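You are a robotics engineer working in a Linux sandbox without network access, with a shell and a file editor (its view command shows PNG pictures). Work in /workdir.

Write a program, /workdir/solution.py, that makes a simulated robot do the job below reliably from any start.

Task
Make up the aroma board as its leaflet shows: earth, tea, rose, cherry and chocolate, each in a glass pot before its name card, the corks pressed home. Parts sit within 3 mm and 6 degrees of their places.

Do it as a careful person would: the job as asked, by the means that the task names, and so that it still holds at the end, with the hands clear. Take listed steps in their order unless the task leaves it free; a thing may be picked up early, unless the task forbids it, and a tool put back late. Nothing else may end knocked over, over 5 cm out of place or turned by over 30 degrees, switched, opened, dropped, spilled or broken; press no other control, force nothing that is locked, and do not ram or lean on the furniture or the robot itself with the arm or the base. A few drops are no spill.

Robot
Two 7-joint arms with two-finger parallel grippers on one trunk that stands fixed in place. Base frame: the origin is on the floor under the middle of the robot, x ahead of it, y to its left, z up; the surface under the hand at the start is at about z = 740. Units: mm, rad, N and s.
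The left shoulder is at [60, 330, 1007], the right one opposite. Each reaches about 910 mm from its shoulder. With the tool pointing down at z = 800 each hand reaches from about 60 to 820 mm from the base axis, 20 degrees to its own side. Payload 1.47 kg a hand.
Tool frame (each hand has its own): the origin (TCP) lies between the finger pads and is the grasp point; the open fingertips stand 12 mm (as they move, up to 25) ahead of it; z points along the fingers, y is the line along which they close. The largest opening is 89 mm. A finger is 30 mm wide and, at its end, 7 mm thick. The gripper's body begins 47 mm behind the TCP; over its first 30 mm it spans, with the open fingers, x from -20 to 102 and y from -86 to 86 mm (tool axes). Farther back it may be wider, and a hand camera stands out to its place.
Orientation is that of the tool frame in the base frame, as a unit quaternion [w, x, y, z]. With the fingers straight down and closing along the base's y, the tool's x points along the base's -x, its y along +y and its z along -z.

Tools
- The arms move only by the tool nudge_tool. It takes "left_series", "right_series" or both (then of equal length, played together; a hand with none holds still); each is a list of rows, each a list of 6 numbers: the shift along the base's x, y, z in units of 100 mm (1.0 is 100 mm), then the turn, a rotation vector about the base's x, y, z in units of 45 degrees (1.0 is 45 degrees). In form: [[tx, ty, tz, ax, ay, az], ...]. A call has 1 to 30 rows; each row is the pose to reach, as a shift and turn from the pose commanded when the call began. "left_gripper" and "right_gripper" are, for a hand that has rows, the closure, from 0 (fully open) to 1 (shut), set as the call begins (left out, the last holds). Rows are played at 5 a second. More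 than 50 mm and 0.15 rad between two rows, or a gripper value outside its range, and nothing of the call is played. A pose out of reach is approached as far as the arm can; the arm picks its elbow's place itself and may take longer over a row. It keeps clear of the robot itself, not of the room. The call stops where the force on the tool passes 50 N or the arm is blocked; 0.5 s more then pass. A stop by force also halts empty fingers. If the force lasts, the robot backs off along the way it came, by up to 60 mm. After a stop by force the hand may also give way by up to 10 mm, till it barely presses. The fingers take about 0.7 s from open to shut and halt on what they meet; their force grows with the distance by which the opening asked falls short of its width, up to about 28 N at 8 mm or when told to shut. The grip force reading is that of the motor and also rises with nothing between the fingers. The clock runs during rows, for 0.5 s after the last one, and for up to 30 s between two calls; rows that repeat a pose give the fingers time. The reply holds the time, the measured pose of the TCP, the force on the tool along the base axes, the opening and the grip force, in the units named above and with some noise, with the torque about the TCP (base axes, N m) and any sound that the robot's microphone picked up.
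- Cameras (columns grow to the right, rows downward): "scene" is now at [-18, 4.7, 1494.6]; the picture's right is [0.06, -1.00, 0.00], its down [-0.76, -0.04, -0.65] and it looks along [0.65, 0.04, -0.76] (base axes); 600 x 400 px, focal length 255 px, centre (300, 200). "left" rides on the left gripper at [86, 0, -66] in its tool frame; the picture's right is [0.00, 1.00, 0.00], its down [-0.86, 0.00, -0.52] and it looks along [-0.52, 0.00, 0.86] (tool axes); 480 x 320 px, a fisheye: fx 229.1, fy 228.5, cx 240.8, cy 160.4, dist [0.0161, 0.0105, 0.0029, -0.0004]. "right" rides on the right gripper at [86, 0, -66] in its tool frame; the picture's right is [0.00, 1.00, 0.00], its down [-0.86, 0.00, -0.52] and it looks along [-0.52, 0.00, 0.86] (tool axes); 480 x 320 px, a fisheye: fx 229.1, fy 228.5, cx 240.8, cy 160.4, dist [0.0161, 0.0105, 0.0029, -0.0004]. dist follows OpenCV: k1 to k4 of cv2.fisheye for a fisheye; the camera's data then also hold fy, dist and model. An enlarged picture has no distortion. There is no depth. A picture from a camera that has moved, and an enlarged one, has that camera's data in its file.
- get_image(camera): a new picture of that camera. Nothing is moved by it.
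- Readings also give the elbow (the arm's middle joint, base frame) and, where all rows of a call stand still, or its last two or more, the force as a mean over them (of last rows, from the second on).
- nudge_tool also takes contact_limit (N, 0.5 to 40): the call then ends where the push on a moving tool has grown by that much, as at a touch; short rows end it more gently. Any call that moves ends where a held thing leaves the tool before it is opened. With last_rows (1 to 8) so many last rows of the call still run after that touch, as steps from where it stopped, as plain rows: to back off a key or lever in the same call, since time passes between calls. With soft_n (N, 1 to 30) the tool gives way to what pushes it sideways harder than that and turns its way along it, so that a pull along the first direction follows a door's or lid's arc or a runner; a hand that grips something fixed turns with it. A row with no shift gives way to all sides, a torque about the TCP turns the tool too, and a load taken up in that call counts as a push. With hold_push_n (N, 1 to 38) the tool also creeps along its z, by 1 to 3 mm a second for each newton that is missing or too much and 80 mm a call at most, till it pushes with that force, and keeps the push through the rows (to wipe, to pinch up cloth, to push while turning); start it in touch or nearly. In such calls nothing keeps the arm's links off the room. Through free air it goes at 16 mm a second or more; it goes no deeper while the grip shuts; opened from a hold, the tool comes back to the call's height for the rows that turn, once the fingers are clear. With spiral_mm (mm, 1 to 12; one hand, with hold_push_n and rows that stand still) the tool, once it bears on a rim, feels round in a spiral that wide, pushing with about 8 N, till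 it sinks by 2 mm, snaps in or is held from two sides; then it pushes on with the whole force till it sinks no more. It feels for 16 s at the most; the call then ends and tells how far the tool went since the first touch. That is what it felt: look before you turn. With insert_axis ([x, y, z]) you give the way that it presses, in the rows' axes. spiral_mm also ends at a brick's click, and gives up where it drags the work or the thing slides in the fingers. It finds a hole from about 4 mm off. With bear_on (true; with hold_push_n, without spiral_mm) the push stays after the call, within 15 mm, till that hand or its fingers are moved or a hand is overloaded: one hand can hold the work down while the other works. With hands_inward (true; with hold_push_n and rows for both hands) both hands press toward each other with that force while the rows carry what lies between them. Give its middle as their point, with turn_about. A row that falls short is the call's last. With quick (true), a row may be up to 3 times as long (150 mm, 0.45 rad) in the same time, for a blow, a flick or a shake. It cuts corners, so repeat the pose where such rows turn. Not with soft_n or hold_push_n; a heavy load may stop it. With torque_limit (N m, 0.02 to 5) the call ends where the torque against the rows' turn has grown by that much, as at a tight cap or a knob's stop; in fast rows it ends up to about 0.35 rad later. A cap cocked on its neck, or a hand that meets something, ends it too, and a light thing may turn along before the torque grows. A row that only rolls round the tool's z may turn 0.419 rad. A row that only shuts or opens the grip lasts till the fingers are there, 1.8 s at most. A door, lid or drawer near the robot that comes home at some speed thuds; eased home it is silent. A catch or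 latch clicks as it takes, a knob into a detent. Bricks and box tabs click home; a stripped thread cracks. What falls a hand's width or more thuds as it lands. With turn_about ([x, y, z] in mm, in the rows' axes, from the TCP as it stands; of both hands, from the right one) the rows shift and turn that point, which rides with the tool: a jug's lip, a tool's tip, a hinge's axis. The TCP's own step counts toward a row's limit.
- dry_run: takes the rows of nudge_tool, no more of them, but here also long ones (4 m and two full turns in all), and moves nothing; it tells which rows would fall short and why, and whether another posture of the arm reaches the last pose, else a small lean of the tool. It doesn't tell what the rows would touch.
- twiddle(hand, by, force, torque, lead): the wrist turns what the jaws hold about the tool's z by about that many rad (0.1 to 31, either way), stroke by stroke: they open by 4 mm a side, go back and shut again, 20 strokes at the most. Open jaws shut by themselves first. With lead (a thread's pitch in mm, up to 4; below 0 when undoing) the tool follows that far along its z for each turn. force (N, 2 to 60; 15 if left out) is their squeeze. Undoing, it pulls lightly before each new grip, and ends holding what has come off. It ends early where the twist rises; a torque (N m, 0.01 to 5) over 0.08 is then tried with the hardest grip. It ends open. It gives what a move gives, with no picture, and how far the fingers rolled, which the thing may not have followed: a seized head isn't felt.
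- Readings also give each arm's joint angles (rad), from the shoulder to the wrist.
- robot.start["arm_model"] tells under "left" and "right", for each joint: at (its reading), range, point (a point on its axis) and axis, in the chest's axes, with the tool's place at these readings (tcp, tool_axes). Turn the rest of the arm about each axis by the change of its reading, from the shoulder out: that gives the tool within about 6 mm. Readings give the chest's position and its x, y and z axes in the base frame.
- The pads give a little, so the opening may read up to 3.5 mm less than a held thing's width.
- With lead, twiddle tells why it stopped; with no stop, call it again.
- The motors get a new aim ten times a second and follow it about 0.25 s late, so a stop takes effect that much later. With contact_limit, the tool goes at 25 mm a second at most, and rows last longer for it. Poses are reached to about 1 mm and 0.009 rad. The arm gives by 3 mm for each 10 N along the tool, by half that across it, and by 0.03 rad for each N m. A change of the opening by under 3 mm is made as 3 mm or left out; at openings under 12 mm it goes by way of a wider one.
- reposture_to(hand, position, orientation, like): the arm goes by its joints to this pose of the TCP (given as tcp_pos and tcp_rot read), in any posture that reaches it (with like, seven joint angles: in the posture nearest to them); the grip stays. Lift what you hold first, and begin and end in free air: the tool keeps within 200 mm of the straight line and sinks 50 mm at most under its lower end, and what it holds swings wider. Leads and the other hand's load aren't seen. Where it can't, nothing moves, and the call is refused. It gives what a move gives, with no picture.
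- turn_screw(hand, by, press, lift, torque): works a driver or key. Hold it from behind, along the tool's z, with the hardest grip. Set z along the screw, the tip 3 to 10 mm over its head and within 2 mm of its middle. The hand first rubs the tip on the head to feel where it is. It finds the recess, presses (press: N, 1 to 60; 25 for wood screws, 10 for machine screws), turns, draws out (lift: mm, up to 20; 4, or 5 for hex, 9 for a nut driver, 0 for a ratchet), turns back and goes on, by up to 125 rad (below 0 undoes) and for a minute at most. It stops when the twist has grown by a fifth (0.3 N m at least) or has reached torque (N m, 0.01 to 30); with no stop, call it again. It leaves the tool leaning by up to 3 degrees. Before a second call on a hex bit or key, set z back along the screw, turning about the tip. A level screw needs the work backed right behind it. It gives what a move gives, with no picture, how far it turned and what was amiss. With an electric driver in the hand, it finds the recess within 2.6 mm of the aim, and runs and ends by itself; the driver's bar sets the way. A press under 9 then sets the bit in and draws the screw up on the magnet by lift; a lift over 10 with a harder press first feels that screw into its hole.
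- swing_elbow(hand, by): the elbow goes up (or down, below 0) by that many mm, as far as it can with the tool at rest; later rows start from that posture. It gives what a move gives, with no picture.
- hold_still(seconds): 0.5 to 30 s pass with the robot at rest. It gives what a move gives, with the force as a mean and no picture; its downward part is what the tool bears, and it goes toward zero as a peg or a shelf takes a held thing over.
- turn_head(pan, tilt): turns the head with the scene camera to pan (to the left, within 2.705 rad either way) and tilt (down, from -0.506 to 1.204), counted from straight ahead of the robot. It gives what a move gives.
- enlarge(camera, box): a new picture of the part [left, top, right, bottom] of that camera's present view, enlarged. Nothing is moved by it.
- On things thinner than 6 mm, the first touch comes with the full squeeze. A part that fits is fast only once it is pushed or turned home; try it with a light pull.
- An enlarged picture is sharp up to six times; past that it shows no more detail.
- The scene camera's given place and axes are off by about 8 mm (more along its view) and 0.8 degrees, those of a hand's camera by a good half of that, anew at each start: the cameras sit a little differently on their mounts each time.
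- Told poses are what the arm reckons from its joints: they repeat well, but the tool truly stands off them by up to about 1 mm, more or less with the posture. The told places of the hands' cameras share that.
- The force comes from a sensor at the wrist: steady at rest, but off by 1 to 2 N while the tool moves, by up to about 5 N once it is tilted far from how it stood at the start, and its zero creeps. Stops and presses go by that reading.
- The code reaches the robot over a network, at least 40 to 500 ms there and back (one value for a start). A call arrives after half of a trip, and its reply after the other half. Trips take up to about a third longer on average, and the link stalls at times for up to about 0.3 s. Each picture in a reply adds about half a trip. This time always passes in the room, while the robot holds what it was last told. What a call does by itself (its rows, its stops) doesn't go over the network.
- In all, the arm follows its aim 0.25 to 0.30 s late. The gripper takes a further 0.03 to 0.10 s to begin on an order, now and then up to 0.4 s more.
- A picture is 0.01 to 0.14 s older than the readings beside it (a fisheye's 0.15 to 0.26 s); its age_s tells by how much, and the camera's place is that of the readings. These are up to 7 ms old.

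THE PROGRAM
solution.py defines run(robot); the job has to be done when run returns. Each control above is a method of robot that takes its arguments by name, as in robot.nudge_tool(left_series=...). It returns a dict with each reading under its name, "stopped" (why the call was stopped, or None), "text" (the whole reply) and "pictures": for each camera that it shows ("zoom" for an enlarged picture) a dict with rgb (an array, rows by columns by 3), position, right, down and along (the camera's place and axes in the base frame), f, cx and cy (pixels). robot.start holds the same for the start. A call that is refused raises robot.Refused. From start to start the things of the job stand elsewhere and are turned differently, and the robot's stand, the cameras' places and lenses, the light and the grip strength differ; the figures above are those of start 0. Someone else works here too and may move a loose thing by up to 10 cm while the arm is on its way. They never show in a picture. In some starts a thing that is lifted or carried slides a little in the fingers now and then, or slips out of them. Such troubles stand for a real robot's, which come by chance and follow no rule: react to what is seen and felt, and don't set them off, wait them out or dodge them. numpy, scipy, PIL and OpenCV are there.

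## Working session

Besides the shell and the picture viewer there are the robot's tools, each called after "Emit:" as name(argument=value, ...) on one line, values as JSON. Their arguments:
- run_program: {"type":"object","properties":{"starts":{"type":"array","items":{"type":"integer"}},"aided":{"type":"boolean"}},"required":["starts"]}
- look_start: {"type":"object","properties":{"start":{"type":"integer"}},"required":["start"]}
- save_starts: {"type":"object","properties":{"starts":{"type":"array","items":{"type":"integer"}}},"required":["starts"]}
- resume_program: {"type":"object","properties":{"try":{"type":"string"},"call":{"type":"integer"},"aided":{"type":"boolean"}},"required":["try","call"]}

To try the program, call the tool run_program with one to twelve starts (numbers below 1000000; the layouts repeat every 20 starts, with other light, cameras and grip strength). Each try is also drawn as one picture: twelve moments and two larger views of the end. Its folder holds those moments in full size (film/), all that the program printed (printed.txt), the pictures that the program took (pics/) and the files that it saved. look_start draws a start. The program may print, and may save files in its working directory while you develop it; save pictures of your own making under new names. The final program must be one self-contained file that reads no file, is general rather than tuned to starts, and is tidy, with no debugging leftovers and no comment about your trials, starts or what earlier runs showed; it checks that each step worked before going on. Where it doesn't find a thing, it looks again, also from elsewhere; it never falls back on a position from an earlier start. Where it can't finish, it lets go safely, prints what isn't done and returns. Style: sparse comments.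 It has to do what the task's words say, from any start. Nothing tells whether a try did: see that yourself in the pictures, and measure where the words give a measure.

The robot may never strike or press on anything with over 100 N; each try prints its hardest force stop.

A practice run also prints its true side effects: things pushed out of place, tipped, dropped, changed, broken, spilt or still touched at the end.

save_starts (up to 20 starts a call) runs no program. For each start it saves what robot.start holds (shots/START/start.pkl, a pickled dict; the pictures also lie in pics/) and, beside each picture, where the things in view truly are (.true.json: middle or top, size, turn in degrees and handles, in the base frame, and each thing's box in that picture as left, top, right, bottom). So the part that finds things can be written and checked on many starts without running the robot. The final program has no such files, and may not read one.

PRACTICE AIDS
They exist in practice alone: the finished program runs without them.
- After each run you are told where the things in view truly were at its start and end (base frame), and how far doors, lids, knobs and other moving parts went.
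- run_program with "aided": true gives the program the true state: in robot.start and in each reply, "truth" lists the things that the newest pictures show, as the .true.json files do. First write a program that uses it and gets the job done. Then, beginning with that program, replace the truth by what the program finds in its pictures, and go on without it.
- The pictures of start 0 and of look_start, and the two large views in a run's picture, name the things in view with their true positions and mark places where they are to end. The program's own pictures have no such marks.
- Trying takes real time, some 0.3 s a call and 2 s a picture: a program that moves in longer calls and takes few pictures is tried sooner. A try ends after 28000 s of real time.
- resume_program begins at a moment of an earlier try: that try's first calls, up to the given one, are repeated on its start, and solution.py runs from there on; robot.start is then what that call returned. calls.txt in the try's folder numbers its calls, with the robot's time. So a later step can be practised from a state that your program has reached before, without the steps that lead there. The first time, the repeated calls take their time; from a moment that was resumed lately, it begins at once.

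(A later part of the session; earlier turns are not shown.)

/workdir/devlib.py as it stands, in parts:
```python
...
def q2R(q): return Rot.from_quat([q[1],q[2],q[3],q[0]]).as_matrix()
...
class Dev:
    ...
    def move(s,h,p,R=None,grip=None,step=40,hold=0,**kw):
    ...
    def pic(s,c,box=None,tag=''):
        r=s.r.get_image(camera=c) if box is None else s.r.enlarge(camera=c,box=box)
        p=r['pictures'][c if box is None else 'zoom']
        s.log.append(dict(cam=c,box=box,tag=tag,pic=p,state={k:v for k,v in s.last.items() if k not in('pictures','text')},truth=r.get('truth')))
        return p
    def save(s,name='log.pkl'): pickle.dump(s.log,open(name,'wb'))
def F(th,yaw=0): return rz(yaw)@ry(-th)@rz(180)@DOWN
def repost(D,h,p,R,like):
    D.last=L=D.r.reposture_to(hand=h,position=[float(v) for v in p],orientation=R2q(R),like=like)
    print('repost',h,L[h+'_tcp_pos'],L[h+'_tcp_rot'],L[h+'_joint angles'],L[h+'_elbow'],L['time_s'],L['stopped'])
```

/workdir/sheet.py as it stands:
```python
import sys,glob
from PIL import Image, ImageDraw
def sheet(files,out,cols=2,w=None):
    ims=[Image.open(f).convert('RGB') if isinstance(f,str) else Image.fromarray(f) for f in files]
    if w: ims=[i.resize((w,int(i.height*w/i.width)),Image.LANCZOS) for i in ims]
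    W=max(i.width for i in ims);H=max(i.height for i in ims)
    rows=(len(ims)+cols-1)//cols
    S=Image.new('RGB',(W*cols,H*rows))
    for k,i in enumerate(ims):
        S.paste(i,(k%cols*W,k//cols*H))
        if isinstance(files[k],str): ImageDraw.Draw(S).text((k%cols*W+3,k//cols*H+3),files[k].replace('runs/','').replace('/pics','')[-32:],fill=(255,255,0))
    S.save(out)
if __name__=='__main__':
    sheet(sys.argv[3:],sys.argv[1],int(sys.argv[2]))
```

View /workdir/v/a.png

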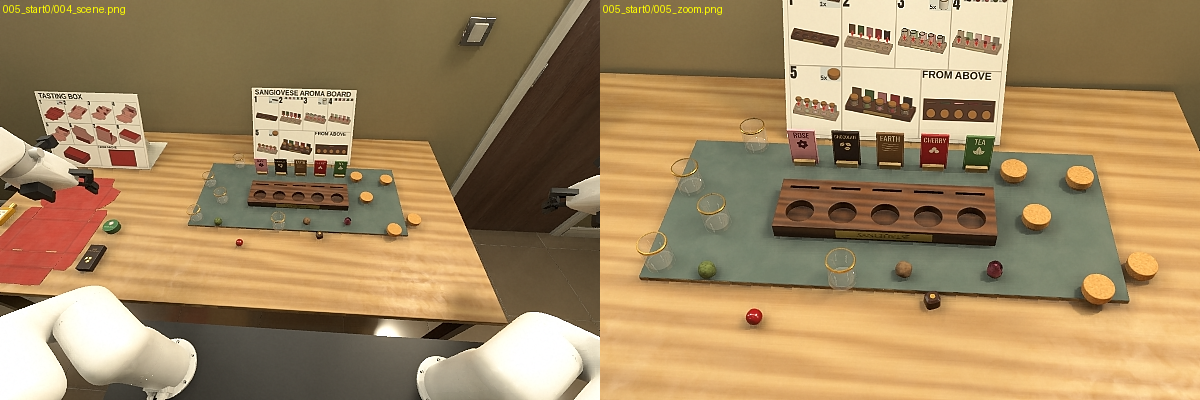

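View /workdir/v/b.png

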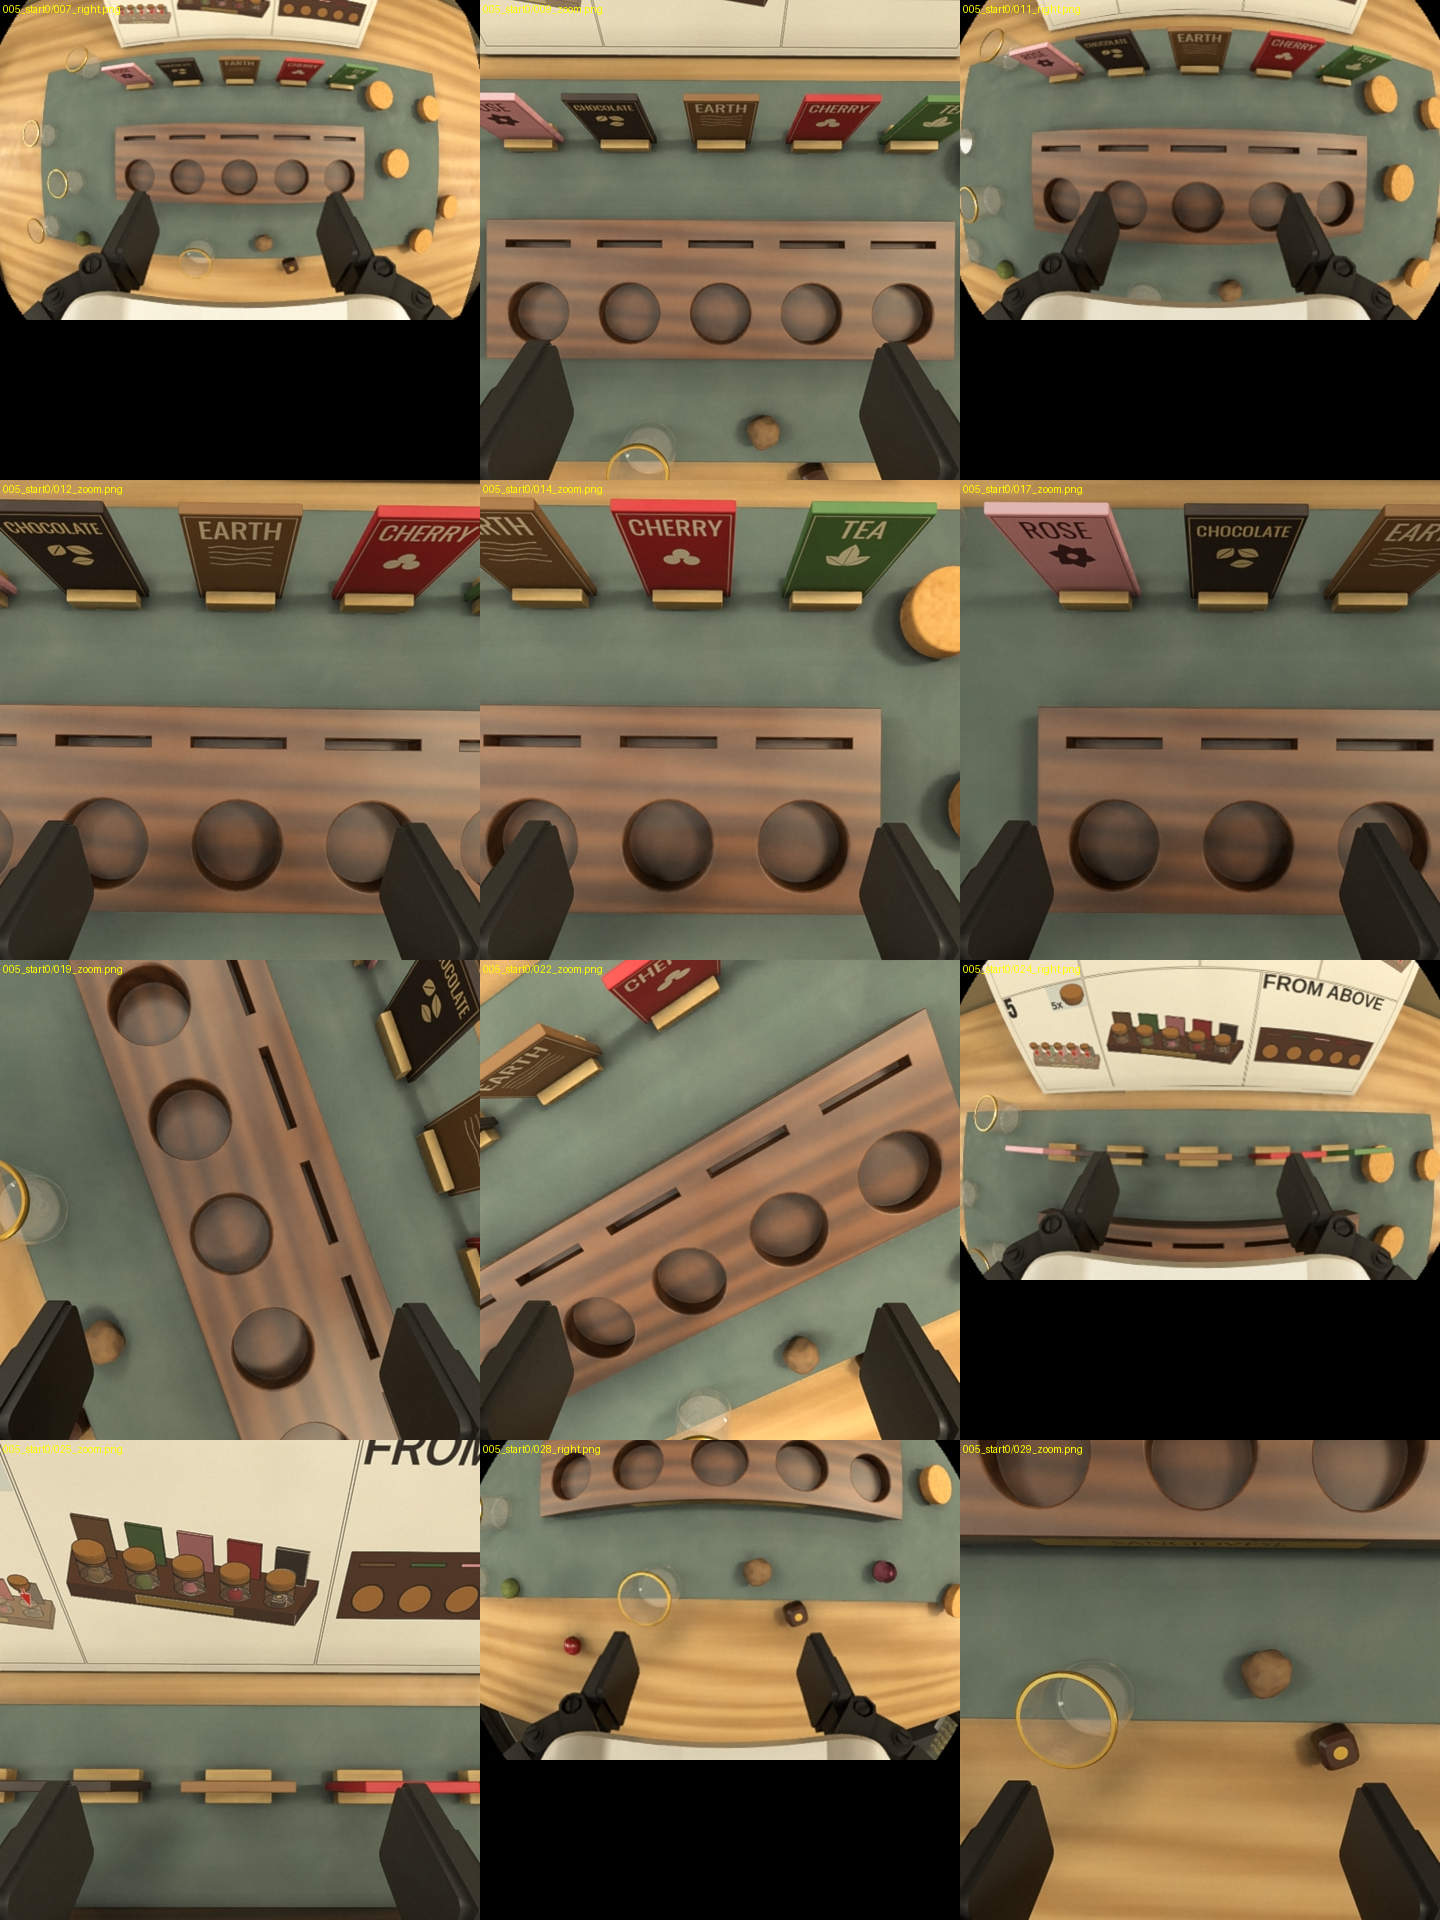

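```bash
cd /workdir; cat > vis0.py <<'E'
import numpy as np, cv2
from scipy.spatial.transform import Rotation as Rot
from scipy.optimize import least_squares
class View:
    def __init__(s,p,fix=np.zeros(6)):
        s.rgb=p['rgb']; s.pos0=np.array(p['position'],float)
        U,_,V=np.linalg.svd(np.array([p['right'],p['down'],p['along']],float).T); s.R0=U@V
        s.f=np.array([p['f'],p.get('fy',p['f'])]); s.c=np.array([p['cx'],p['cy']]); s.k=p.get('dist')
        s.h,s.w=s.rgb.shape[:2]; s.set(fix); s.img=cv2.GaussianBlur(s.rgb.astype(np.float32),(0,0),0.7)
    def set(s,fix):
        s.pos=s.pos0+s.R0@fix[:3]; s.R=s.R0@Rot.from_rotvec(fix[3:6]).as_matrix()
    def project(s,P):
        q=(np.asarray(P,float)-s.pos)@s.R
        if s.k is None: return q[...,:2]/np.maximum(q[...,2:],1e-3)*s.f+s.c-.5
        r=np.hypot(q[...,0],q[...,1])+1e-9; t=np.arctan2(r,q[...,2]); t2=t*t
        d=t*(1+t2*(s.k[0]+t2*(s.k[1]+t2*(s.k[2]+t2*s.k[3]))))
        return q[...,:2]*(d/r)[...,None]*s.f+s.c-.5
    def ray(s,uv):
        m=(np.asarray(uv,float)+.5-s.c)/s.f
        if s.k is None: q=np.concatenate([m,np.ones_like(m[...,:1])],-1)
        else:
            d=np.linalg.norm(m,axis=-1)+1e-9; t=d.copy()
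            for _ in range(8):
                t2=t*t; t=d/(1+t2*(s.k[0]+t2*(s.k[1]+t2*(s.k[2]+t2*s.k[3]))))
            q=np.concatenate([m*(np.sin(t)/d)[...,None],np.cos(t)[...,None]],-1)
        q=q@s.R.T; return q/np.linalg.norm(q,axis=-1,keepdims=True)
    def onz(s,uv,z):
        d=s.ray(uv); return s.pos+d*((z-s.pos[2])/d[...,2])[...,None]
    def sample(s,uv):
        uv=np.asarray(uv,np.float32); sh=uv.shape[:-1]; uv=uv.reshape(-1,sh[-1],2)
        return cv2.remap(s.img,uv[...,0],uv[...,1],cv2.INTER_LINEAR,borderMode=cv2.BORDER_REPLICATE).reshape(*sh,3)
    def ortho(s,x0,x1,y0,y1,z,res=0.5):
        X,Y=np.meshgrid(np.arange(x1,x0,-res),np.arange(y1,y0,-res),indexing='ij')
        return s.sample(s.project(np.stack([X,Y,np.full_like(X,z)],-1)))
def edges(v,P,N,reach):
    u=v.project(P); n=v.project(P+N*.2)-u; T=np.cross(N,[0,0,1.]); t=v.project(P+T*.2)-u; t/=np.linalg.norm(t,axis=1)[:,None]
    nn=np.c_[-t[:,1],t[:,0]]; nn*=np.sign((nn*n).sum(1))[:,None]
    s=np.arange(-reach,reach+.01,.5)
    prof=np.mean([v.sample(u[:,None]+nn[:,None]*s[None,:,None]+t[:,None]*k) for k in(-1,0,1)],0)
    g=np.linalg.norm(prof[:,2:]-prof[:,:-2],axis=2); i=g[:,1:-1].argmax(1)+1; a=np.arange(len(u))
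    g0,g1,g2=g[a,i-1],g[a,i],g[a,i+1]; off=s[i+1]+.25*(g0-g2)/np.minimum(g0-2*g1+g2,-1e-6)
    ok=(g1>5)&(g1>=g0)&(g1>=g2)&(u>reach).all(1)&(u[:,0]<v.w-reach)&(u[:,1]<v.h-reach)&(prof.max(2).max(1)>75)
    return u+nn*off[:,None],nn,ok
E
cat > fit0.py <<'E'
import pickle
from vis0 import *
from sheet import sheet
np.set_printoptions(precision=3,suppress=True,linewidth=200)
log=pickle.load(open('runs/005_start0/log.pkl','rb'))
def model(g):
    x,y,z,yaw,pitch,r,sx,sl,sw,x0,x1,L=g
    P=[];N=[]
    a=np.linspace(0,2*np.pi,36,endpoint=False)
    for i in range(-2,3):
        for t in a: P.append([r*np.cos(t),i*pitch+r*np.sin(t)]);N.append([np.cos(t),np.sin(t)])
        for sg in(-1,1):
            for t in np.linspace(-.42,.42,8): P.append([sx+sg*sw/2,i*pitch+t*sl]);N.append([sg,0])
            for t in(-.15,.15): P.append([sx+t*sw,i*pitch+sg*sl/2]);N.append([0,sg])
    for t in np.linspace(-.48,.48,30):
        P+=[[x0,t*L],[x1,t*L]];N+=[[-1,0],[1,0]]
    for t in np.linspace(.05,.95,10):
        for sg in(-1,1): P.append([x0+t*(x1-x0),sg*L/2]);N.append([0,sg])
    R=Rot.from_euler('z',yaw).as_matrix()
    P=np.c_[P,np.zeros(len(P))]@R.T+[x,y,z]; N=np.c_[N,np.zeros(len(N))]@R.T
    return P,N
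L=[l for l in log if l['cam']=='right' and l['box']]
v=View(L[0]['pic'])
for uv in ([241,313],[241,283],[332,313],[241,244],[208,244],[241,220],[241,359],[7,290],[474,290]): print(uv,v.onz(uv,774))
E
python fit0.py
```

```text
[241, 313] [614.95   50.883 774.   ]
[241, 283] [638.611  50.821 774.   ]
[332, 313] [614.772 -20.864 774.   ]
[241, 244] [669.341  50.741 774.   ]
[208, 244] [669.412  76.746 774.   ]
[241, 220] [688.234  50.691 774.   ]
[241, 359] [578.63   50.977 774.   ]
[7, 290] [633.566 235.496 774.   ]
[474, 290] [ 632.62  -132.708  774.   ]
```

```bash
cd /workdir; sed -i '/^L=\[l for/,$d' fit0.py; cat >> fit0.py <<'E'
for h in ('right','left'):
  V=[View(l['pic']) for l in log if l['cam']==h and l['box']]
  V=V[:6]+V[7:]
  g=np.array([615,51,774,0,72,24,54,52,6.5,-36,73,368.]); x=np.r_[g,np.zeros(6)]
  for reach in (10,8,5,3,3):
    obs=[]
    for v in V:
        v.set(x[12:]); P,N=model(x[:12]); obs.append(edges(v,P,N,reach))
    def res(x):
        P,N=model(x[:12]); r=[]
        for v,(u,n,ok) in zip(V,obs):
            v.set(x[12:]); r.append(((v.project(P[ok])-u[ok])*n[ok]).sum(1))
        return np.concatenate(r+[x[12:15]/30,x[15:18]/.1])
    s=least_squares(res,x,loss='cauchy',f_scale=max(.5,reach/5),x_scale=np.r_[1,1,1,.01,np.ones(11),.01,.01,.01]); x=s.x
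    print(h,reach,x[:12],x[12:15],np.degrees(x[15:]),np.median(np.abs(s.fun)),len(s.fun))
  ims=[]
  for v,(u,n,ok) in zip(V,obs):
    v.set(x[12:]); im=cv2.resize(v.rgb,None,fx=2,fy=2,interpolation=cv2.INTER_CUBIC)
    for p in v.project(P): cv2.circle(im,tuple(np.int32((p*2+.5)*8)),8,(0,255,255),-1,cv2.LINE_AA,3)
    ims.append(im)
    def r1(d): return ((v.project(P[ok]+d)-u[ok])*n[ok]).sum(1)
    print('   per-view shift',least_squares(r1,np.zeros(3),loss='cauchy',f_scale=.5).x)
  sheet(ims[1:5],f'v/{h}.png',2)
E
python fit0.py
```

```text
right 10 [610.378  48.743 779.954   0.     71.902  24.367  54.709  51.529   6.235 -36.005  73.3   369.785] [ 2.928  4.549 -6.44 ] [ 0.014 -0.031 -0.411] 0.38363673240502405 1420
right 8 [610.108  48.537 780.217  -0.     71.856  24.432  54.601  51.435   6.361 -35.863  73.225 369.885] [ 3.022  5.072 -6.715] [ 0.067  0.003 -0.411] 0.3195459436349059 1523
right 5 [610.081  48.525 780.219  -0.     71.863  24.439  54.633  51.488   6.396 -35.762  73.238 369.765] [ 3.039  5.085 -6.736] [ 0.064  0.004 -0.408] 0.2890827591686512 1571
right 3 [610.057  48.539 780.25   -0.     71.865  24.444  54.629  51.487   6.398 -35.554  73.235 369.788] [ 3.036  5.108 -6.77 ] [ 0.061  0.006 -0.394] 0.2819779662930457 1569
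right 3 [610.059  48.539 780.257  -0.     71.868  24.444  54.627  51.493   6.398 -35.527  73.235 369.79 ] [ 3.04   5.123 -6.791] [ 0.064  0.006 -0.392] 0.27492263041567117 1564
   per-view shift [ 0.067 -0.086  0.034]
   per-view shift [0.033 0.277 0.311]
   per-view shift [-0.093  0.145  0.518]
   per-view shift [0.071 0.174 0.446]
   per-view shift [ 0.107 -0.13  -1.202]
   per-view shift [-0.047 -0.279  0.008]
   per-view shift [ 0.204 -0.358 -0.556]
left 10 [612.312  49.792 770.429  -0.     72.051  23.063  56.629  51.756   0.473 -26.14   72.753 368.977] [ 0.222 -3.05   6.021] [ 0.184 -0.207  0.096] 0.9038266274299518 977
left 8 [611.633  49.731 777.765  -0.     71.928  24.372  57.858  51.599  -0.003 -23.969  73.186 369.418] [-0.546 -4.094  0.075] [ 0.122 -0.134 -0.028] 0.27144335843930983 1439
left 5 [611.584  49.693 777.939  -0.001  72.012  24.521  58.044  51.628  -0.    -23.878  73.402 369.837] [-0.613 -4.41  -0.436] [ 0.075 -0.121 -0.024] 0.27260432050100825 1503
left 3 [611.585  49.694 777.88   -0.001  72.018  24.538  58.052  51.578  -0.    -23.877  73.408 369.888] [-0.645 -4.418 -0.387] [ 0.078 -0.113 -0.016] 0.26965239939513963 1504
left 3 [611.577  49.692 777.874  -0.001  72.016  24.537  58.058  51.568  -0.    -23.882  73.411 369.881] [-0.648 -4.412 -0.376] [ 0.079 -0.111 -0.016] 0.27463187503859116 1504
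   per-view shift [-0.036  0.089 -0.218]
   per-view shift [0.11  0.295 0.464]
   per-view shift [-0.041 -0.06  -0.192]
   per-view shift [-0.042  0.051  0.144]
   per-view shift [-0.139 -0.105  0.794]
   per-view shift [ 0.044 -0.358 -0.324]
   per-view shift [-0.263 -0.011  0.385]
```

View /workdir/v/right.png

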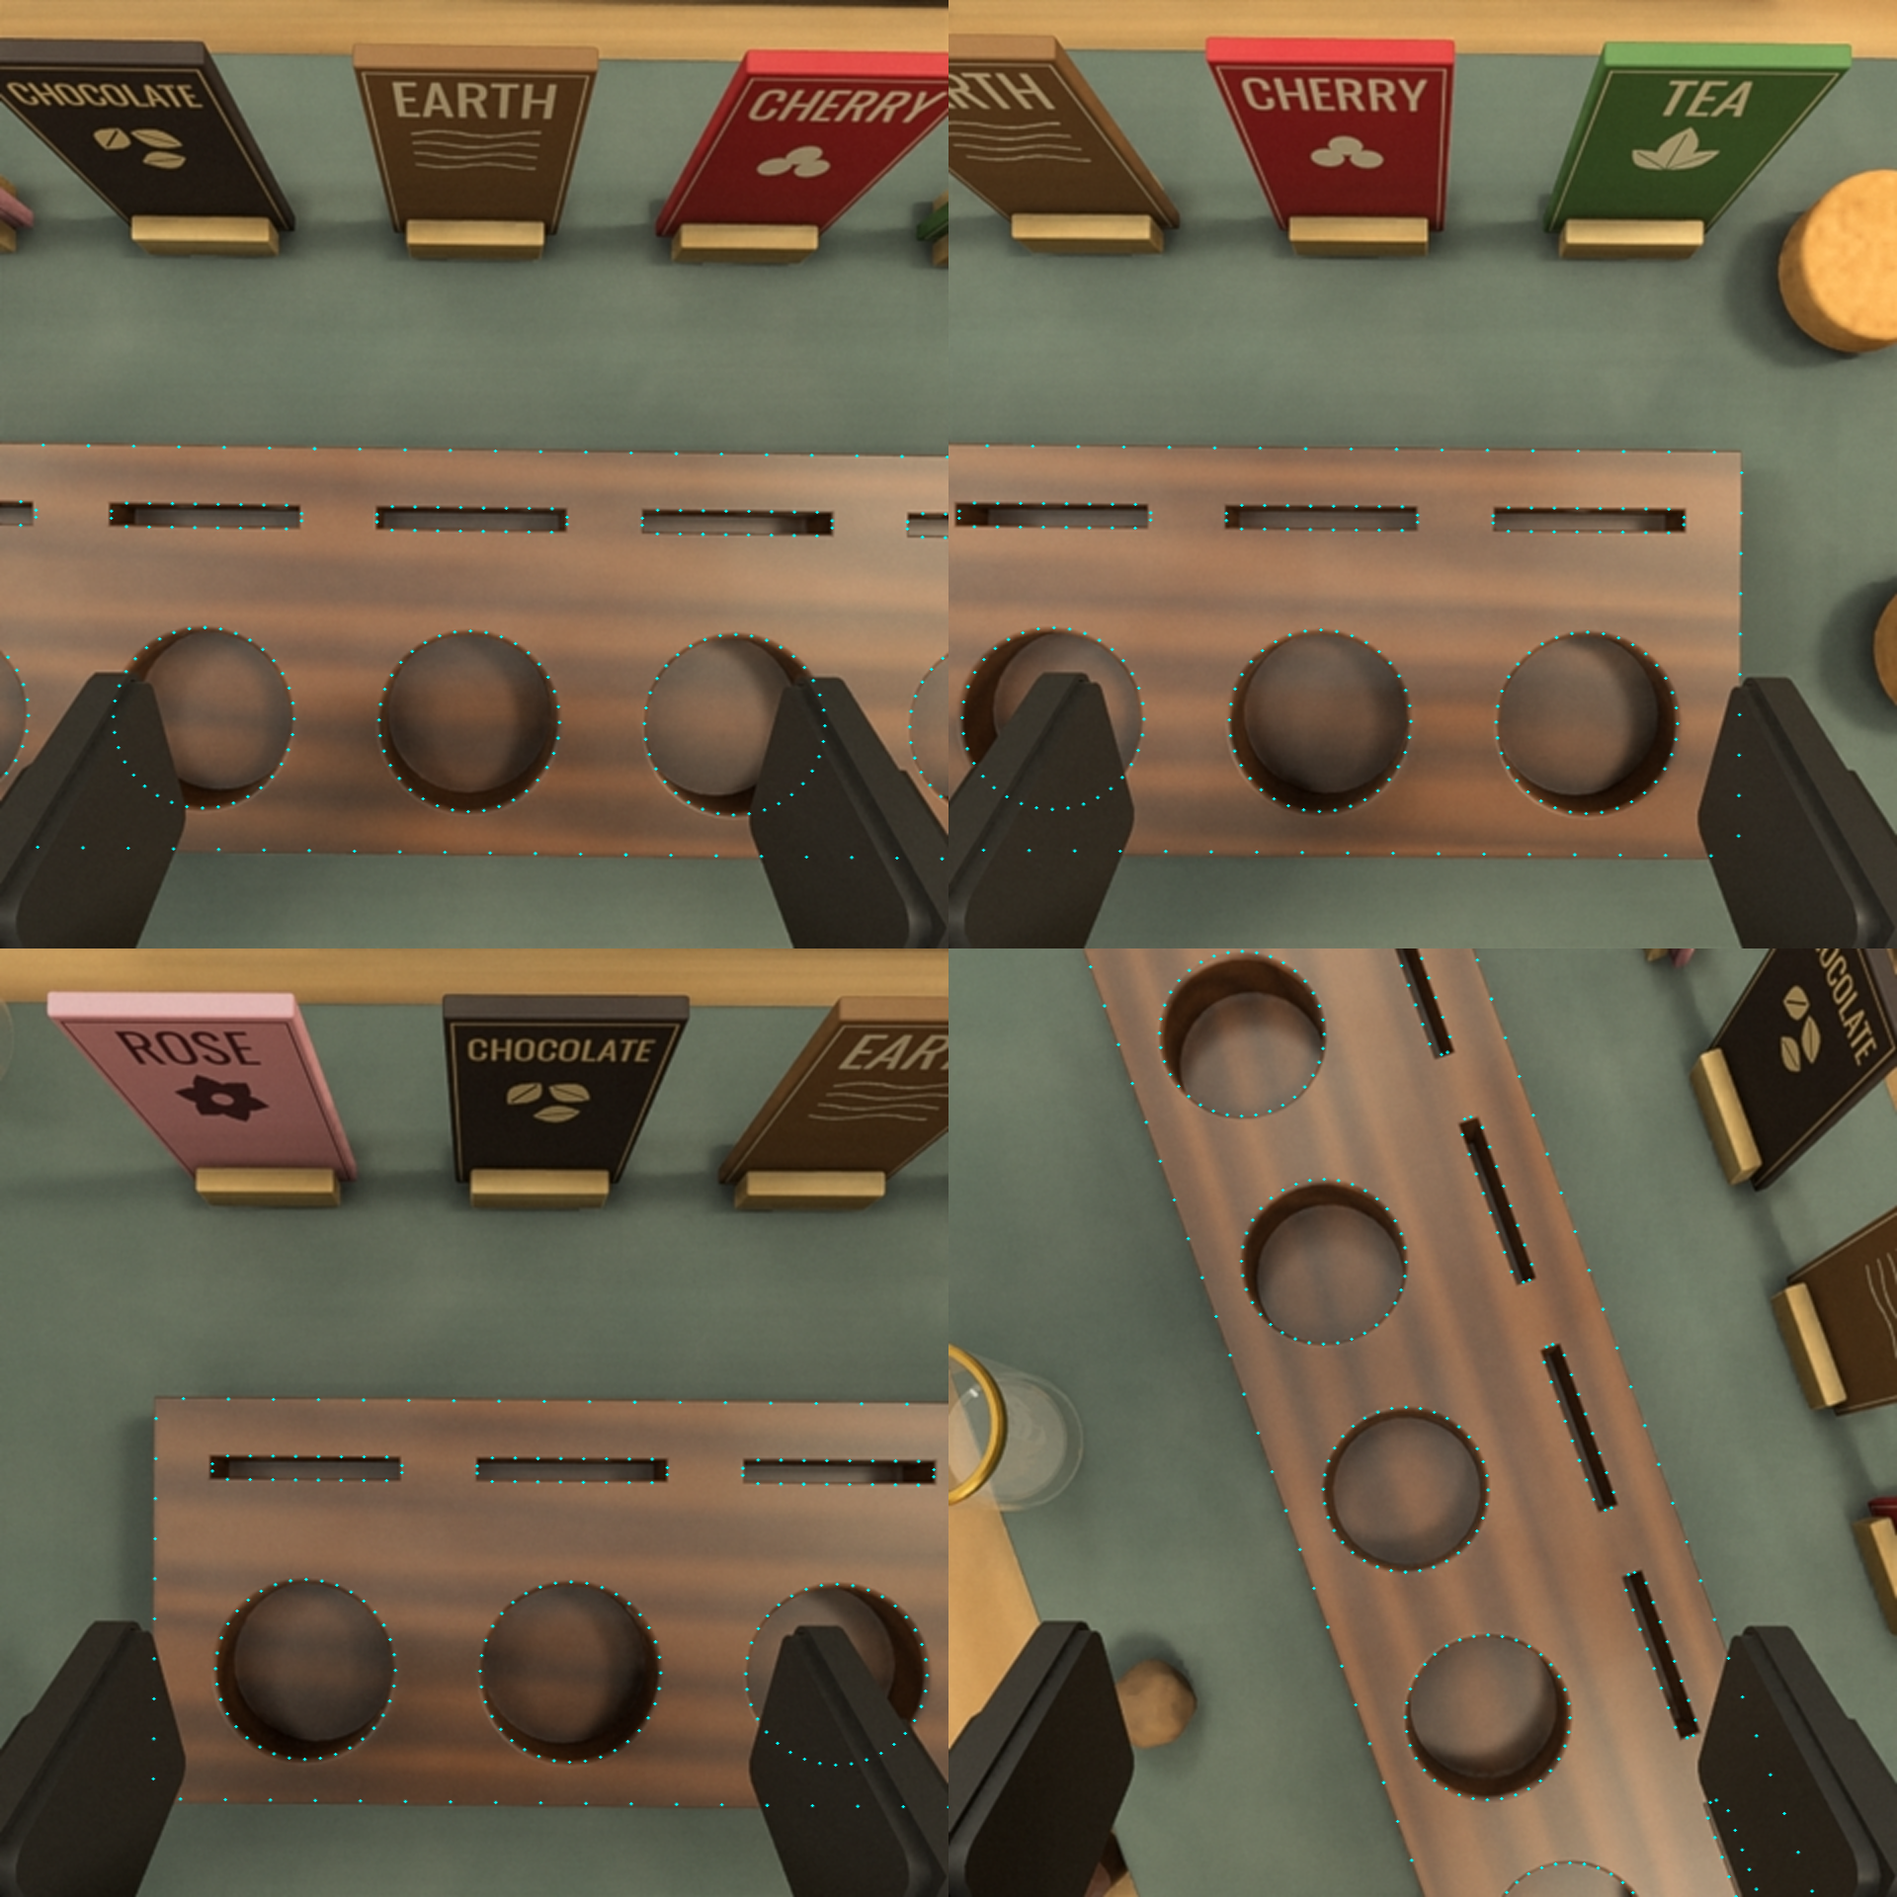

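```bash
cd /workdir; cat > explore3.py <<'E'
import time
def run(robot):
    D=Dev(robot)
    repost(D,'left',[520,200,950],F(0,90),[0.3,0.3,0,1.8,0,1.2,0])
    repost(D,'right',[520,-60,900],F(85,90),[-0.6,0.8,0.3,1.8,-1,1.2,0])
    D.move('left',[520,150,900],F(0,90))
    for g in (0,0.45,0.72,1):
        D.move('left',[520,150,900],F(0,90),grip=g,hold=5); D.pic('right',[150,10,330,190],tag=g)
    D.move('left',[520,150,900],F(0,0),grip=0.45,hold=5); D.pic('right',[130,0,350,200],tag='side')
    D.move('left',[520,330,1000],F(10,0),grip=0)
    repost(D,'right',[620,-60,900],F(30),[0.3,0.6,0.3,1.5,-.5,0.7,0.7])
    r=robot.dry_run(right_series=[[1,0,0,0,0,0],[3,2,0,0,0,0]]); print(r['text'], r.keys())
    r=robot.dry_run(right_series=[[1,0,0,0,0,0]]); print(r['text'], r.keys())
    def nud(d,n=1,**k):
        D.last=L=robot.nudge_tool(right_series=[[v/100 for v in d]+[0,0,0]]*n,**k); print(d,n,L['right_tcp_pos'],L['right_tcp_rot'],L['right_wrist_force'],L['time_s'])
    for k in range(3): nud([0,0,0],3)
    for k in range(6): nud([0.5,0,0])
    for k in range(6): nud([-0.5,0,0])
    for k in range(6): nud([0,0.5,0])
    for k in range(6): nud([0,-0.5,0])
    for k in range(6): nud([0,0,-3])
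    for k in range(3): nud([0,0,3])
    for k in range(3): nud([0,0,-3],contact_limit=3)
    for t in ([650,0,880],[665,-50,870],[600,-100,850]):
        for k in range(4): D.move('right',t,F(30))
    D.save()
E
cat devlib.py explore3.py > solution.py
```

```text
(no output)
```

Emit:
run_program(starts=[0])

```text
start 0: the program ran to its end; ended at 83 s after 68 calls; force stops 0; side effects: none; picture: runs/006_start0/film.png
truly, at the start (base frame, mm): small glass pot middle [493.0, 110.0, 776.0], turned -105.0 degrees; earth clod middle [510.0, 14.0, 761.0], turned -58.0 degrees; earth name card middle [756.0, 50.0, 790.0], turned -90.0 degrees; small glass pot middle [596.0, 336.0, 776.0], turned 120.0 degrees; pressed tea ball middle [494.0, 326.0, 760.0], turned 100.0 degrees; tea name card middle [756.0, -110.0, 790.0], turned -90.0 degrees; small glass pot middle [679.0, 406.0, 776.0], turned -26.0 degrees; dried rose bud middle [517.0, -129.0, 763.0], turned 127.0 degrees; rose name card middle [756.0, 210.0, 790.0], turned -90.0 degrees; small glass pot middle [796.0, 312.0, 776.0], turned 30.0 degrees; cherry middle [416.0, 235.0, 751.0], turned -69.0 degrees; cherry name card middle [756.0, -30.0, 790.0], turned -90.0 degrees; small glass pot middle [509.0, 407.0, 776.0], turned -73.0 degrees; chocolate praline middle [464.0, -32.0, 749.0], turned -158.0 degrees; chocolate name card middle [756.0, 130.0, 790.0], turned -90.0 degrees; wide cork stopper middle [542.0, -364.0, 752.0], turned 158.0 degrees
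truly, at the end (base frame, mm): small glass pot middle [493.0, 110.0, 776.0], turned -105.0 degrees; earth clod middle [510.0, 14.0, 761.0], turned -58.0 degrees; earth name card middle [756.0, 50.0, 790.0], turned -90.0 degrees; small glass pot middle [596.0, 336.0, 776.0], turned 120.0 degrees; pressed tea ball middle [494.0, 326.0, 760.0], turned 100.0 degrees; tea name card middle [756.0, -110.0, 790.0], turned -90.0 degrees; small glass pot middle [679.0, 406.0, 776.0], turned -26.0 degrees; dried rose bud middle [517.0, -129.0, 763.0], turned 127.0 degrees; rose name card middle [756.0, 210.0, 790.0], turned -90.0 degrees; small glass pot middle [796.0, 312.0, 776.0], turned 30.0 degrees; cherry middle [416.0, 235.0, 751.0], turned -69.0 degrees; cherry name card middle [756.0, -30.0, 790.0], turned -90.0 degrees; small glass pot middle [509.0, 407.0, 776.0], turned -73.0 degrees; chocolate praline middle [464.0, -32.0, 749.0], turned -158.0 degrees; chocolate name card middle [756.0, 130.0, 790.0], turned -90.0 degrees; wide cork stopper middle [542.0, -364.0, 752.0], turned 158.0 degrees
, 891.2] [-0.001, 0.966, 0.002, 0.258] [-0.5, -0.4, -0.4] 67.2
[0, 0, -3] 1 [619.4, -59.8, 887.6] [-0.001, 0.966, 0.002, 0.257] [-0.5, -0.4, -0.5] 68.2
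[0, 0, -3] 1 [619.8, -59.9, 884.8] [-0.001, 0.966, 0.002, 0.257] [-0.4, -0.5, -0.6] 69.2
[0, 0, -3] 1 [619.7, -60.1, 881.9] [-0.001, 0.966, 0.002, 0.257] [-0.3, -0.7, -0.1] 70.2
move right [650   0 880] -> [650.4, -0.4, 879.5] [0.001, 0.966, -0.003, 0.26] F [-0.3, -1.2, -0.2] w 88.8 0.1 stop None j [0.307, 0.557, 0.291, 1.707, -0.819, 0.576, 1.159] t 71.3
move right [650   0 880] -> [649.8, -0.0, 881.0] [-0.001, 0.965, 0.002, 0.261] F [-0.5, -0.4, -0.2] w 88.8 0.0 stop None j [0.304, 0.553, 0.295, 1.712, -0.819, 0.567, 1.15] t 72.3
move right [650   0 880] -> [650.1, 0.1, 879.4] [0.0, 0.967, -0.003, 0.256] F [-0.7, -0.3, -0.5] w 88.8 0.1 stop None j [0.304, 0.559, 0.298, 1.703, -0.806, 0.579, 1.147] t 73.3
move right [650   0 880] -> [650.1, 0.1, 879.8] [-0.001, 0.965, 0.002, 0.261] F [-0.5, -0.1, -0.4] w 88.8 0.0 stop None j [0.304, 0.555, 0.293, 1.712, -0.82, 0.565, 1.152] t 74.3
move right [665 -50 870] -> [664.1, -48.7, 870.0] [0.003, 0.966, 0.0, 0.257] F [-0.4, -0.2, -0.2] w 88.8 0.0 stop None j [0.223, 0.536, 0.278, 1.773, -0.808, 0.497, 1.082] t 75.5
move right [665 -50 870] -> [665.5, -50.9, 870.7] [0.0, 0.967, -0.003, 0.256] F [-0.7, -0.1, -0.1] w 88.8 0.0 stop None j [0.215, 0.536, 0.279, 1.773, -0.799, 0.492, 1.075] t 76.5
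move right [665 -50 870] -> [665.0, -49.8, 869.5] [-0.002, 0.965, 0.003, 0.26] F [-0.5, -0.4, -0.1] w 88.8 0.0 stop None j [0.218, 0.534, 0.274, 1.78, -0.815, 0.476, 1.082] t 77.5
move right [665 -50 870] -> [665.2, -50.6, 870.5] [-0.001, 0.965, -0.001, 0.26] F [-0.1, -0.2, -0.4] w 88.8 0.1 stop None j [0.222, 0.532, 0.271, 1.78, -0.813, 0.482, 1.089] t 78.5
move right [ 600 -100  850] -> [600.0, -99.8, 849.7] [0.002, 0.966, 0.0, 0.26] F [-0.4, -0.3, -0.7] w 88.8 0.0 stop None j [0.208, 0.347, 0.195, 2.112, -0.942, 0.318, 1.229] t 79.9
move right [ 600 -100  850] -> [600.1, -100.1, 850.5] [0.002, 0.966, 0.0, 0.26] F [-0.7, -0.4, -0.3] w 88.8 0.1 stop None j [0.206, 0.344, 0.197, 2.112, -0.937, 0.319, 1.222] t 80.9
move right [ 600 -100  850] -> [599.9, -100.2, 849.1] [-0.002, 0.966, -0.001, 0.26] F [-0.4, -0.4, -0.5] w 88.8 0.0 stop None j [0.202, 0.347, 0.197, 2.115, -0.937, 0.307, 1.223] t 81.9
move right [ 600 -100  850] -> [600.1, -99.6, 850.5] [0.002, 0.967, 0.001, 0.255] F [-0.5, -0.4, -0.4] w 88.8 0.0 stop None j [0.197, 0.346, 0.209, 2.108, -0.915, 0.328, 1.199] t 82.9
```

```bash
cd /workdir; cat runs/006_start0/printed.txt | cut -c1-220 | head -75
```

```text
repost left [520.2, 200.1, 950.4] [-0.001, 0.708, 0.707, 0.0] [1.655, 0.529, -1.574, 2.005, 0.569, 1.201, 1.421] [100.1, 179.0, 1260.0] 4.0 None
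repost right [520.1, -60.0, 900.5] [-0.476, 0.523, 0.521, 0.479] [-1.19, 1.866, 1.4, 2.222, -0.595, 0.534, -1.326] [211.0, -569.0, 913.2] 7.8 None
move left [520 150 900] -> [519.7, 149.2, 899.9] [0.001, 0.707, 0.707, 0.001] F [0.2, 0.0, -0.1] w 88.8 0.1 stop None j [1.599, 0.599, -1.398, 2.016, 0.667, 1.11, 1.471] t 9.1
move left [520 150 900] -> [520.0, 150.9, 900.1] [0.001, 0.706, 0.708, 0.0] F [0.1, 0.2, 0.2] w 88.8 0.0 stop None j [1.599, 0.595, -1.4, 2.019, 0.667, 1.108, 1.47] t 11.1
move left [520 150 900] -> [519.9, 149.9, 900.2] [0.001, 0.706, 0.708, 0.0] F [0.2, 0.2, 0.0] w 48.9 0.1 stop None j [1.599, 0.597, -1.398, 2.018, 0.667, 1.11, 1.471] t 13.4
move left [520 150 900] -> [520.2, 149.9, 900.1] [0.0, 0.71, 0.705, -0.001] F [-0.2, 0.1, -0.1] w 24.9 0.0 stop None j [1.592, 0.595, -1.393, 2.012, 0.665, 1.114, 1.463] t 15.8
move left [520 150 900] -> [520.2, 149.9, 900.1] [0.0, 0.706, 0.708, -0.001] F [0.1, 0.3, -0.3] w 0.0 22.6 stop None j [1.592, 0.597, -1.393, 2.012, 0.667, 1.114, 1.471] t 18.1
move left [520 150 900] -> [519.5, 150.1, 900.0] [0.0, 1.0, 0.002, 0.001] F [0.2, 0.3, 0.0] w 49.2 0.0 stop None j [1.431, 0.333, -1.134, 2.046, 0.365, 0.981, 0.112] t 22.9
move left [ 520  330 1000] -> [520.7, 328.6, 999.4] [-0.001, 0.996, -0.003, 0.088] F [0.2, 0.8, 0.2] w 88.8 0.0 stop None j [1.257, -0.447, -1.103, 2.164, -0.494, 1.056, 0.374] t 26.0
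repost right [620.0, -60.8, 899.7] [0.0, 0.966, 0.002, 0.257] [0.175, 0.353, 0.326, 1.962, -0.775, 0.482, 1.084] [203.0, -288.0, 1264.9] 29.7 None
right hand would fall short: row 2 (row 2: the arm is stretched; short by 166.0 mm and 0.0 rad; no clear posture reaches the last pose from here) dict_keys(['stopped', 'text', 'right hand would fall short', 'pictures'])
every row is in reach dict_keys(['stopped', 'text', 'every row is in reach', 'pictures'])
[0, 0, 0] 3 [620.0, -60.4, 899.8] [0.0, 0.966, 0.002, 0.257] [-0.5, -0.5, -0.5] 31.6
[0, 0, 0] 3 [620.0, -60.4, 899.8] [0.0, 0.966, 0.002, 0.257] [-0.3, -0.6, -0.3] 33.0
[0, 0, 0] 3 [620.0, -60.4, 899.8] [0.0, 0.966, 0.002, 0.257] [-0.2, -0.5, -0.2] 34.4
[0.5, 0, 0] 1 [620.0, -60.4, 899.8] [0.0, 0.966, 0.002, 0.257] [-0.1, -0.3, -0.4] 35.4
[0.5, 0, 0] 1 [621.0, -60.2, 899.8] [0.0, 0.966, 0.002, 0.257] [-0.6, -0.4, -0.4] 36.4
[0.5, 0, 0] 1 [621.0, -60.2, 899.8] [0.0, 0.966, 0.002, 0.257] [-0.6, -0.4, -0.2] 37.4
[0.5, 0, 0] 1 [622.2, -60.1, 900.0] [0.0, 0.966, 0.002, 0.257] [-0.6, -0.5, -0.4] 38.4
[0.5, 0, 0] 1 [622.1, -60.1, 899.9] [0.0, 0.966, 0.002, 0.257] [-0.6, -0.4, -0.2] 39.4
[0.5, 0, 0] 1 [623.2, -60.2, 899.9] [0.0, 0.966, 0.002, 0.257] [-0.6, -0.6, -0.1] 40.4
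[-0.5, 0, 0] 1 [623.2, -60.2, 900.0] [0.0, 0.966, 0.002, 0.257] [-0.5, -0.3, -0.2] 41.3
[-0.5, 0, 0] 1 [622.1, -60.5, 900.0] [0.0, 0.966, 0.002, 0.257] [-0.4, -0.1, -0.2] 42.3
[-0.5, 0, 0] 1 [622.1, -60.5, 900.0] [0.0, 0.966, 0.002, 0.257] [-0.4, -0.4, -0.2] 43.3
[-0.5, 0, 0] 1 [620.9, -60.5, 900.1] [0.0, 0.966, 0.002, 0.257] [-0.5, -0.3, -0.3] 44.3
[-0.5, 0, 0] 1 [621.0, -60.5, 900.2] [0.0, 0.966, 0.002, 0.257] [-0.5, -0.5, -0.5] 45.3
[-0.5, 0, 0] 1 [619.9, -60.5, 900.0] [0.0, 0.966, 0.002, 0.257] [-0.5, -0.2, -0.3] 46.3
[0, 0.5, 0] 1 [620.1, -59.5, 900.1] [0.0, 0.966, 0.002, 0.258] [-0.5, -0.3, -0.2] 47.3
[0, 0.5, 0] 1 [620.0, -59.6, 900.0] [0.0, 0.966, 0.002, 0.257] [-0.5, -0.2, -0.3] 48.3
[0, 0.5, 0] 1 [620.0, -58.4, 900.1] [0.0, 0.966, 0.002, 0.258] [-0.4, -0.5, -0.2] 49.3
[0, 0.5, 0] 1 [620.0, -58.5, 900.0] [0.0, 0.966, 0.002, 0.257] [-0.5, -0.4, -0.4] 50.3
[0, 0.5, 0] 1 [620.0, -57.3, 900.2] [0.0, 0.966, 0.002, 0.257] [-0.4, -0.2, -0.1] 51.2
[0, 0.5, 0] 1 [619.9, -57.4, 900.1] [0.0, 0.966, 0.002, 0.257] [-0.5, -0.4, -0.2] 52.2
[0, -0.5, 0] 1 [620.0, -57.4, 900.1] [0.0, 0.966, 0.002, 0.257] [-0.6, -0.5, -0.3] 53.2
[0, -0.5, 0] 1 [620.0, -57.4, 900.1] [0.0, 0.966, 0.002, 0.257] [-0.5, -0.2, -0.2] 54.2
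[0, -0.5, 0] 1 [619.8, -58.8, 900.0] [0.0, 0.966, 0.002, 0.257] [-0.6, -0.1, -0.2] 55.2
[0, -0.5, 0] 1 [619.8, -58.7, 900.1] [0.0, 0.966, 0.002, 0.257] [-0.8, -0.1, -0.4] 56.2
[0, -0.5, 0] 1 [620.0, -59.8, 900.0] [0.0, 0.966, 0.002, 0.257] [-0.5, 0.0, -0.5] 57.2
[0, -0.5, 0] 1 [620.0, -59.7, 900.1] [0.0, 0.966, 0.002, 0.257] [-0.5, -0.2, -0.5] 58.2
[0, 0, -3] 1 [620.1, -59.6, 897.0] [-0.001, 0.966, 0.003, 0.257] [-0.5, -0.1, -0.4] 59.2
[0, 0, -3] 1 [620.0, -59.5, 893.7] [0.0, 0.966, 0.002, 0.257] [-0.9, -0.4, -0.5] 60.2
[0, 0, -3] 1 [620.4, -60.3, 890.8] [0.0, 0.966, 0.002, 0.257] [-0.6, -0.3, -0.4] 61.2
[0, 0, -3] 1 [619.6, -60.1, 888.4] [0.0, 0.966, 0.002, 0.257] [-0.5, 0.1, -0.3] 62.2
[0, 0, -3] 1 [619.9, -60.0, 885.1] [-0.001, 0.966, 0.002, 0.258] [-0.4, -0.3, -0.2] 63.2
[0, 0, -3] 1 [619.8, -60.1, 881.6] [0.0, 0.966, 0.002, 0.257] [-0.3, -0.4, -0.1] 64.2
[0, 0, 3] 1 [619.7, -59.9, 885.1] [-0.001, 0.966, 0.003, 0.257] [-0.6, -0.3, -0.3] 65.2
[0, 0, 3] 1 [619.9, -60.1, 888.0] [-0.001, 0.966, 0.002, 0.257] [-0.2, -0.2, -0.4] 66.2
[0, 0, 3] 1 [619.8, -60.1, 891.2] [-0.001, 0.966, 0.002, 0.258] [-0.5, -0.4, -0.4] 67.2
[0, 0, -3] 1 [619.4, -59.8, 887.6] [-0.001, 0.966, 0.002, 0.257] [-0.5, -0.4, -0.5] 68.2
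[0, 0, -3] 1 [619.8, -59.9, 884.8] [-0.001, 0.966, 0.002, 0.257] [-0.4, -0.5, -0.6] 69.2
[0, 0, -3] 1 [619.7, -60.1, 881.9] [-0.001, 0.966, 0.002, 0.257] [-0.3, -0.7, -0.1] 70.2
move right [650   0 880] -> [650.4, -0.4, 879.5] [0.001, 0.966, -0.003, 0.26] F [-0.3, -1.2, -0.2] w 88.8 0.1 stop None j [0.307, 0.557, 0.291, 1.707, -0.819, 0.576, 1.159] t 71.3
move right [650   0 880] -> [649.8, -0.0, 881.0] [-0.001, 0.965, 0.002, 0.261] F [-0.5, -0.4, -0.2] w 88.8 0.0 stop None j [0.304, 0.553, 0.295, 1.712, -0.819, 0.567, 1.15] t 72.3
move right [650   0 880] -> [650.1, 0.1, 879.4] [0.0, 0.967, -0.003, 0.256] F [-0.7, -0.3, -0.5] w 88.8 0.1 stop None j [0.304, 0.559, 0.298, 1.703, -0.806, 0.579, 1.147] t 73.3
move right [650   0 880] -> [650.1, 0.1, 879.8] [-0.001, 0.965, 0.002, 0.261] F [-0.5, -0.1, -0.4] w 88.8 0.0 stop None j [0.304, 0.555, 0.293, 1.712, -0.82, 0.565, 1.152] t 74.3
move right [665 -50 870] -> [664.1, -48.7, 870.0] [0.003, 0.966, 0.0, 0.257] F [-0.4, -0.2, -0.2] w 88.8 0.0 stop None j [0.223, 0.536, 0.278, 1.773, -0.808, 0.497, 1.082] t 75.5
move right [665 -50 870] -> [665.5, -50.9, 870.7] [0.0, 0.967, -0.003, 0.256] F [-0.7, -0.1, -0.1] w 88.8 0.0 stop None j [0.215, 0.536, 0.279, 1.773, -0.799, 0.492, 1.075] t 76.5
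move right [665 -50 870] -> [665.0, -49.8, 869.5] [-0.002, 0.965, 0.003, 0.26] F [-0.5, -0.4, -0.1] w 88.8 0.0 stop None j [0.218, 0.534, 0.274, 1.78, -0.815, 0.476, 1.082] t 77.5
move right [665 -50 870] -> [665.2, -50.6, 870.5] [-0.001, 0.965, -0.001, 0.26] F [-0.1, -0.2, -0.4] w 88.8 0.1 stop None j [0.222, 0.532, 0.271, 1.78, -0.813, 0.482, 1.089] t 78.5
move right [ 600 -100  850] -> [600.0, -99.8, 849.7] [0.002, 0.966, 0.0, 0.26] F [-0.4, -0.3, -0.7] w 88.8 0.0 stop None j [0.208, 0.347, 0.195, 2.112, -0.942, 0.318, 1.229] t 79.9
move right [ 600 -100  850] -> [600.1, -100.1, 850.5] [0.002, 0.966, 0.0, 0.26] F [-0.7, -0.4, -0.3] w 88.8 0.1 stop None j [0.206, 0.344, 0.197, 2.112, -0.937, 0.319, 1.222] t 80.9
move right [ 600 -100  850] -> [599.9, -100.2, 849.1] [-0.002, 0.966, -0.001, 0.26] F [-0.4, -0.4, -0.5] w 88.8 0.0 stop None j [0.202, 0.347, 0.197, 2.115, -0.937, 0.307, 1.223] t 81.9
move right [ 600 -100  850] -> [600.1, -99.6, 850.5] [0.002, 0.967, 0.001, 0.255] F [-0.5, -0.4, -0.4] w 88.8 0.0 stop None j [0.197, 0.346, 0.209, 2.108, -0.915, 0.328, 1.199] t 82.9
```

```bash
cd /workdir; cat > fing.py <<'E'
import pickle
from vis0 import *
from devlib import q2R
from sheet import sheet
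log=pickle.load(open('runs/006_start0/log.pkl','rb'))
fix=np.r_[3.04,5.12,-5,np.radians([.064,.006,-.392])]
ims=[]
for l in log:
    v=View(l['pic'],fix); p=np.array(l['state']['left_tcp_pos']); R=q2R(l['state']['left_tcp_rot'])
    A,B=np.meshgrid(np.arange(-100,100,.5),np.arange(-110,35,.5))
    if l['tag']=='side': P=p+A[...,None]*R[:,0]+B[...,None]*R[:,2]+(R[:,1]*0)
    else: P=p+A[...,None]*R[:,1]+B[...,None]*R[:,2]-15*R[:,0]
    im=np.clip(255*(v.sample(v.project(P))/255)**.6,0,255).astype(np.uint8).copy()
    for k in range(0,400,20): im[::4,k]=(0,255,0) if k!=200 else (255,0,0)
    for k in range(0,290,20): im[k,::4]=(0,255,0) if k!=220 else (255,0,0)
    ims.append(im)
ims.append(log[-1]['pic']['rgb'][:290])
sheet(ims,'v/a.png',3)
E
python fing.py
```

```text
(no output)
```

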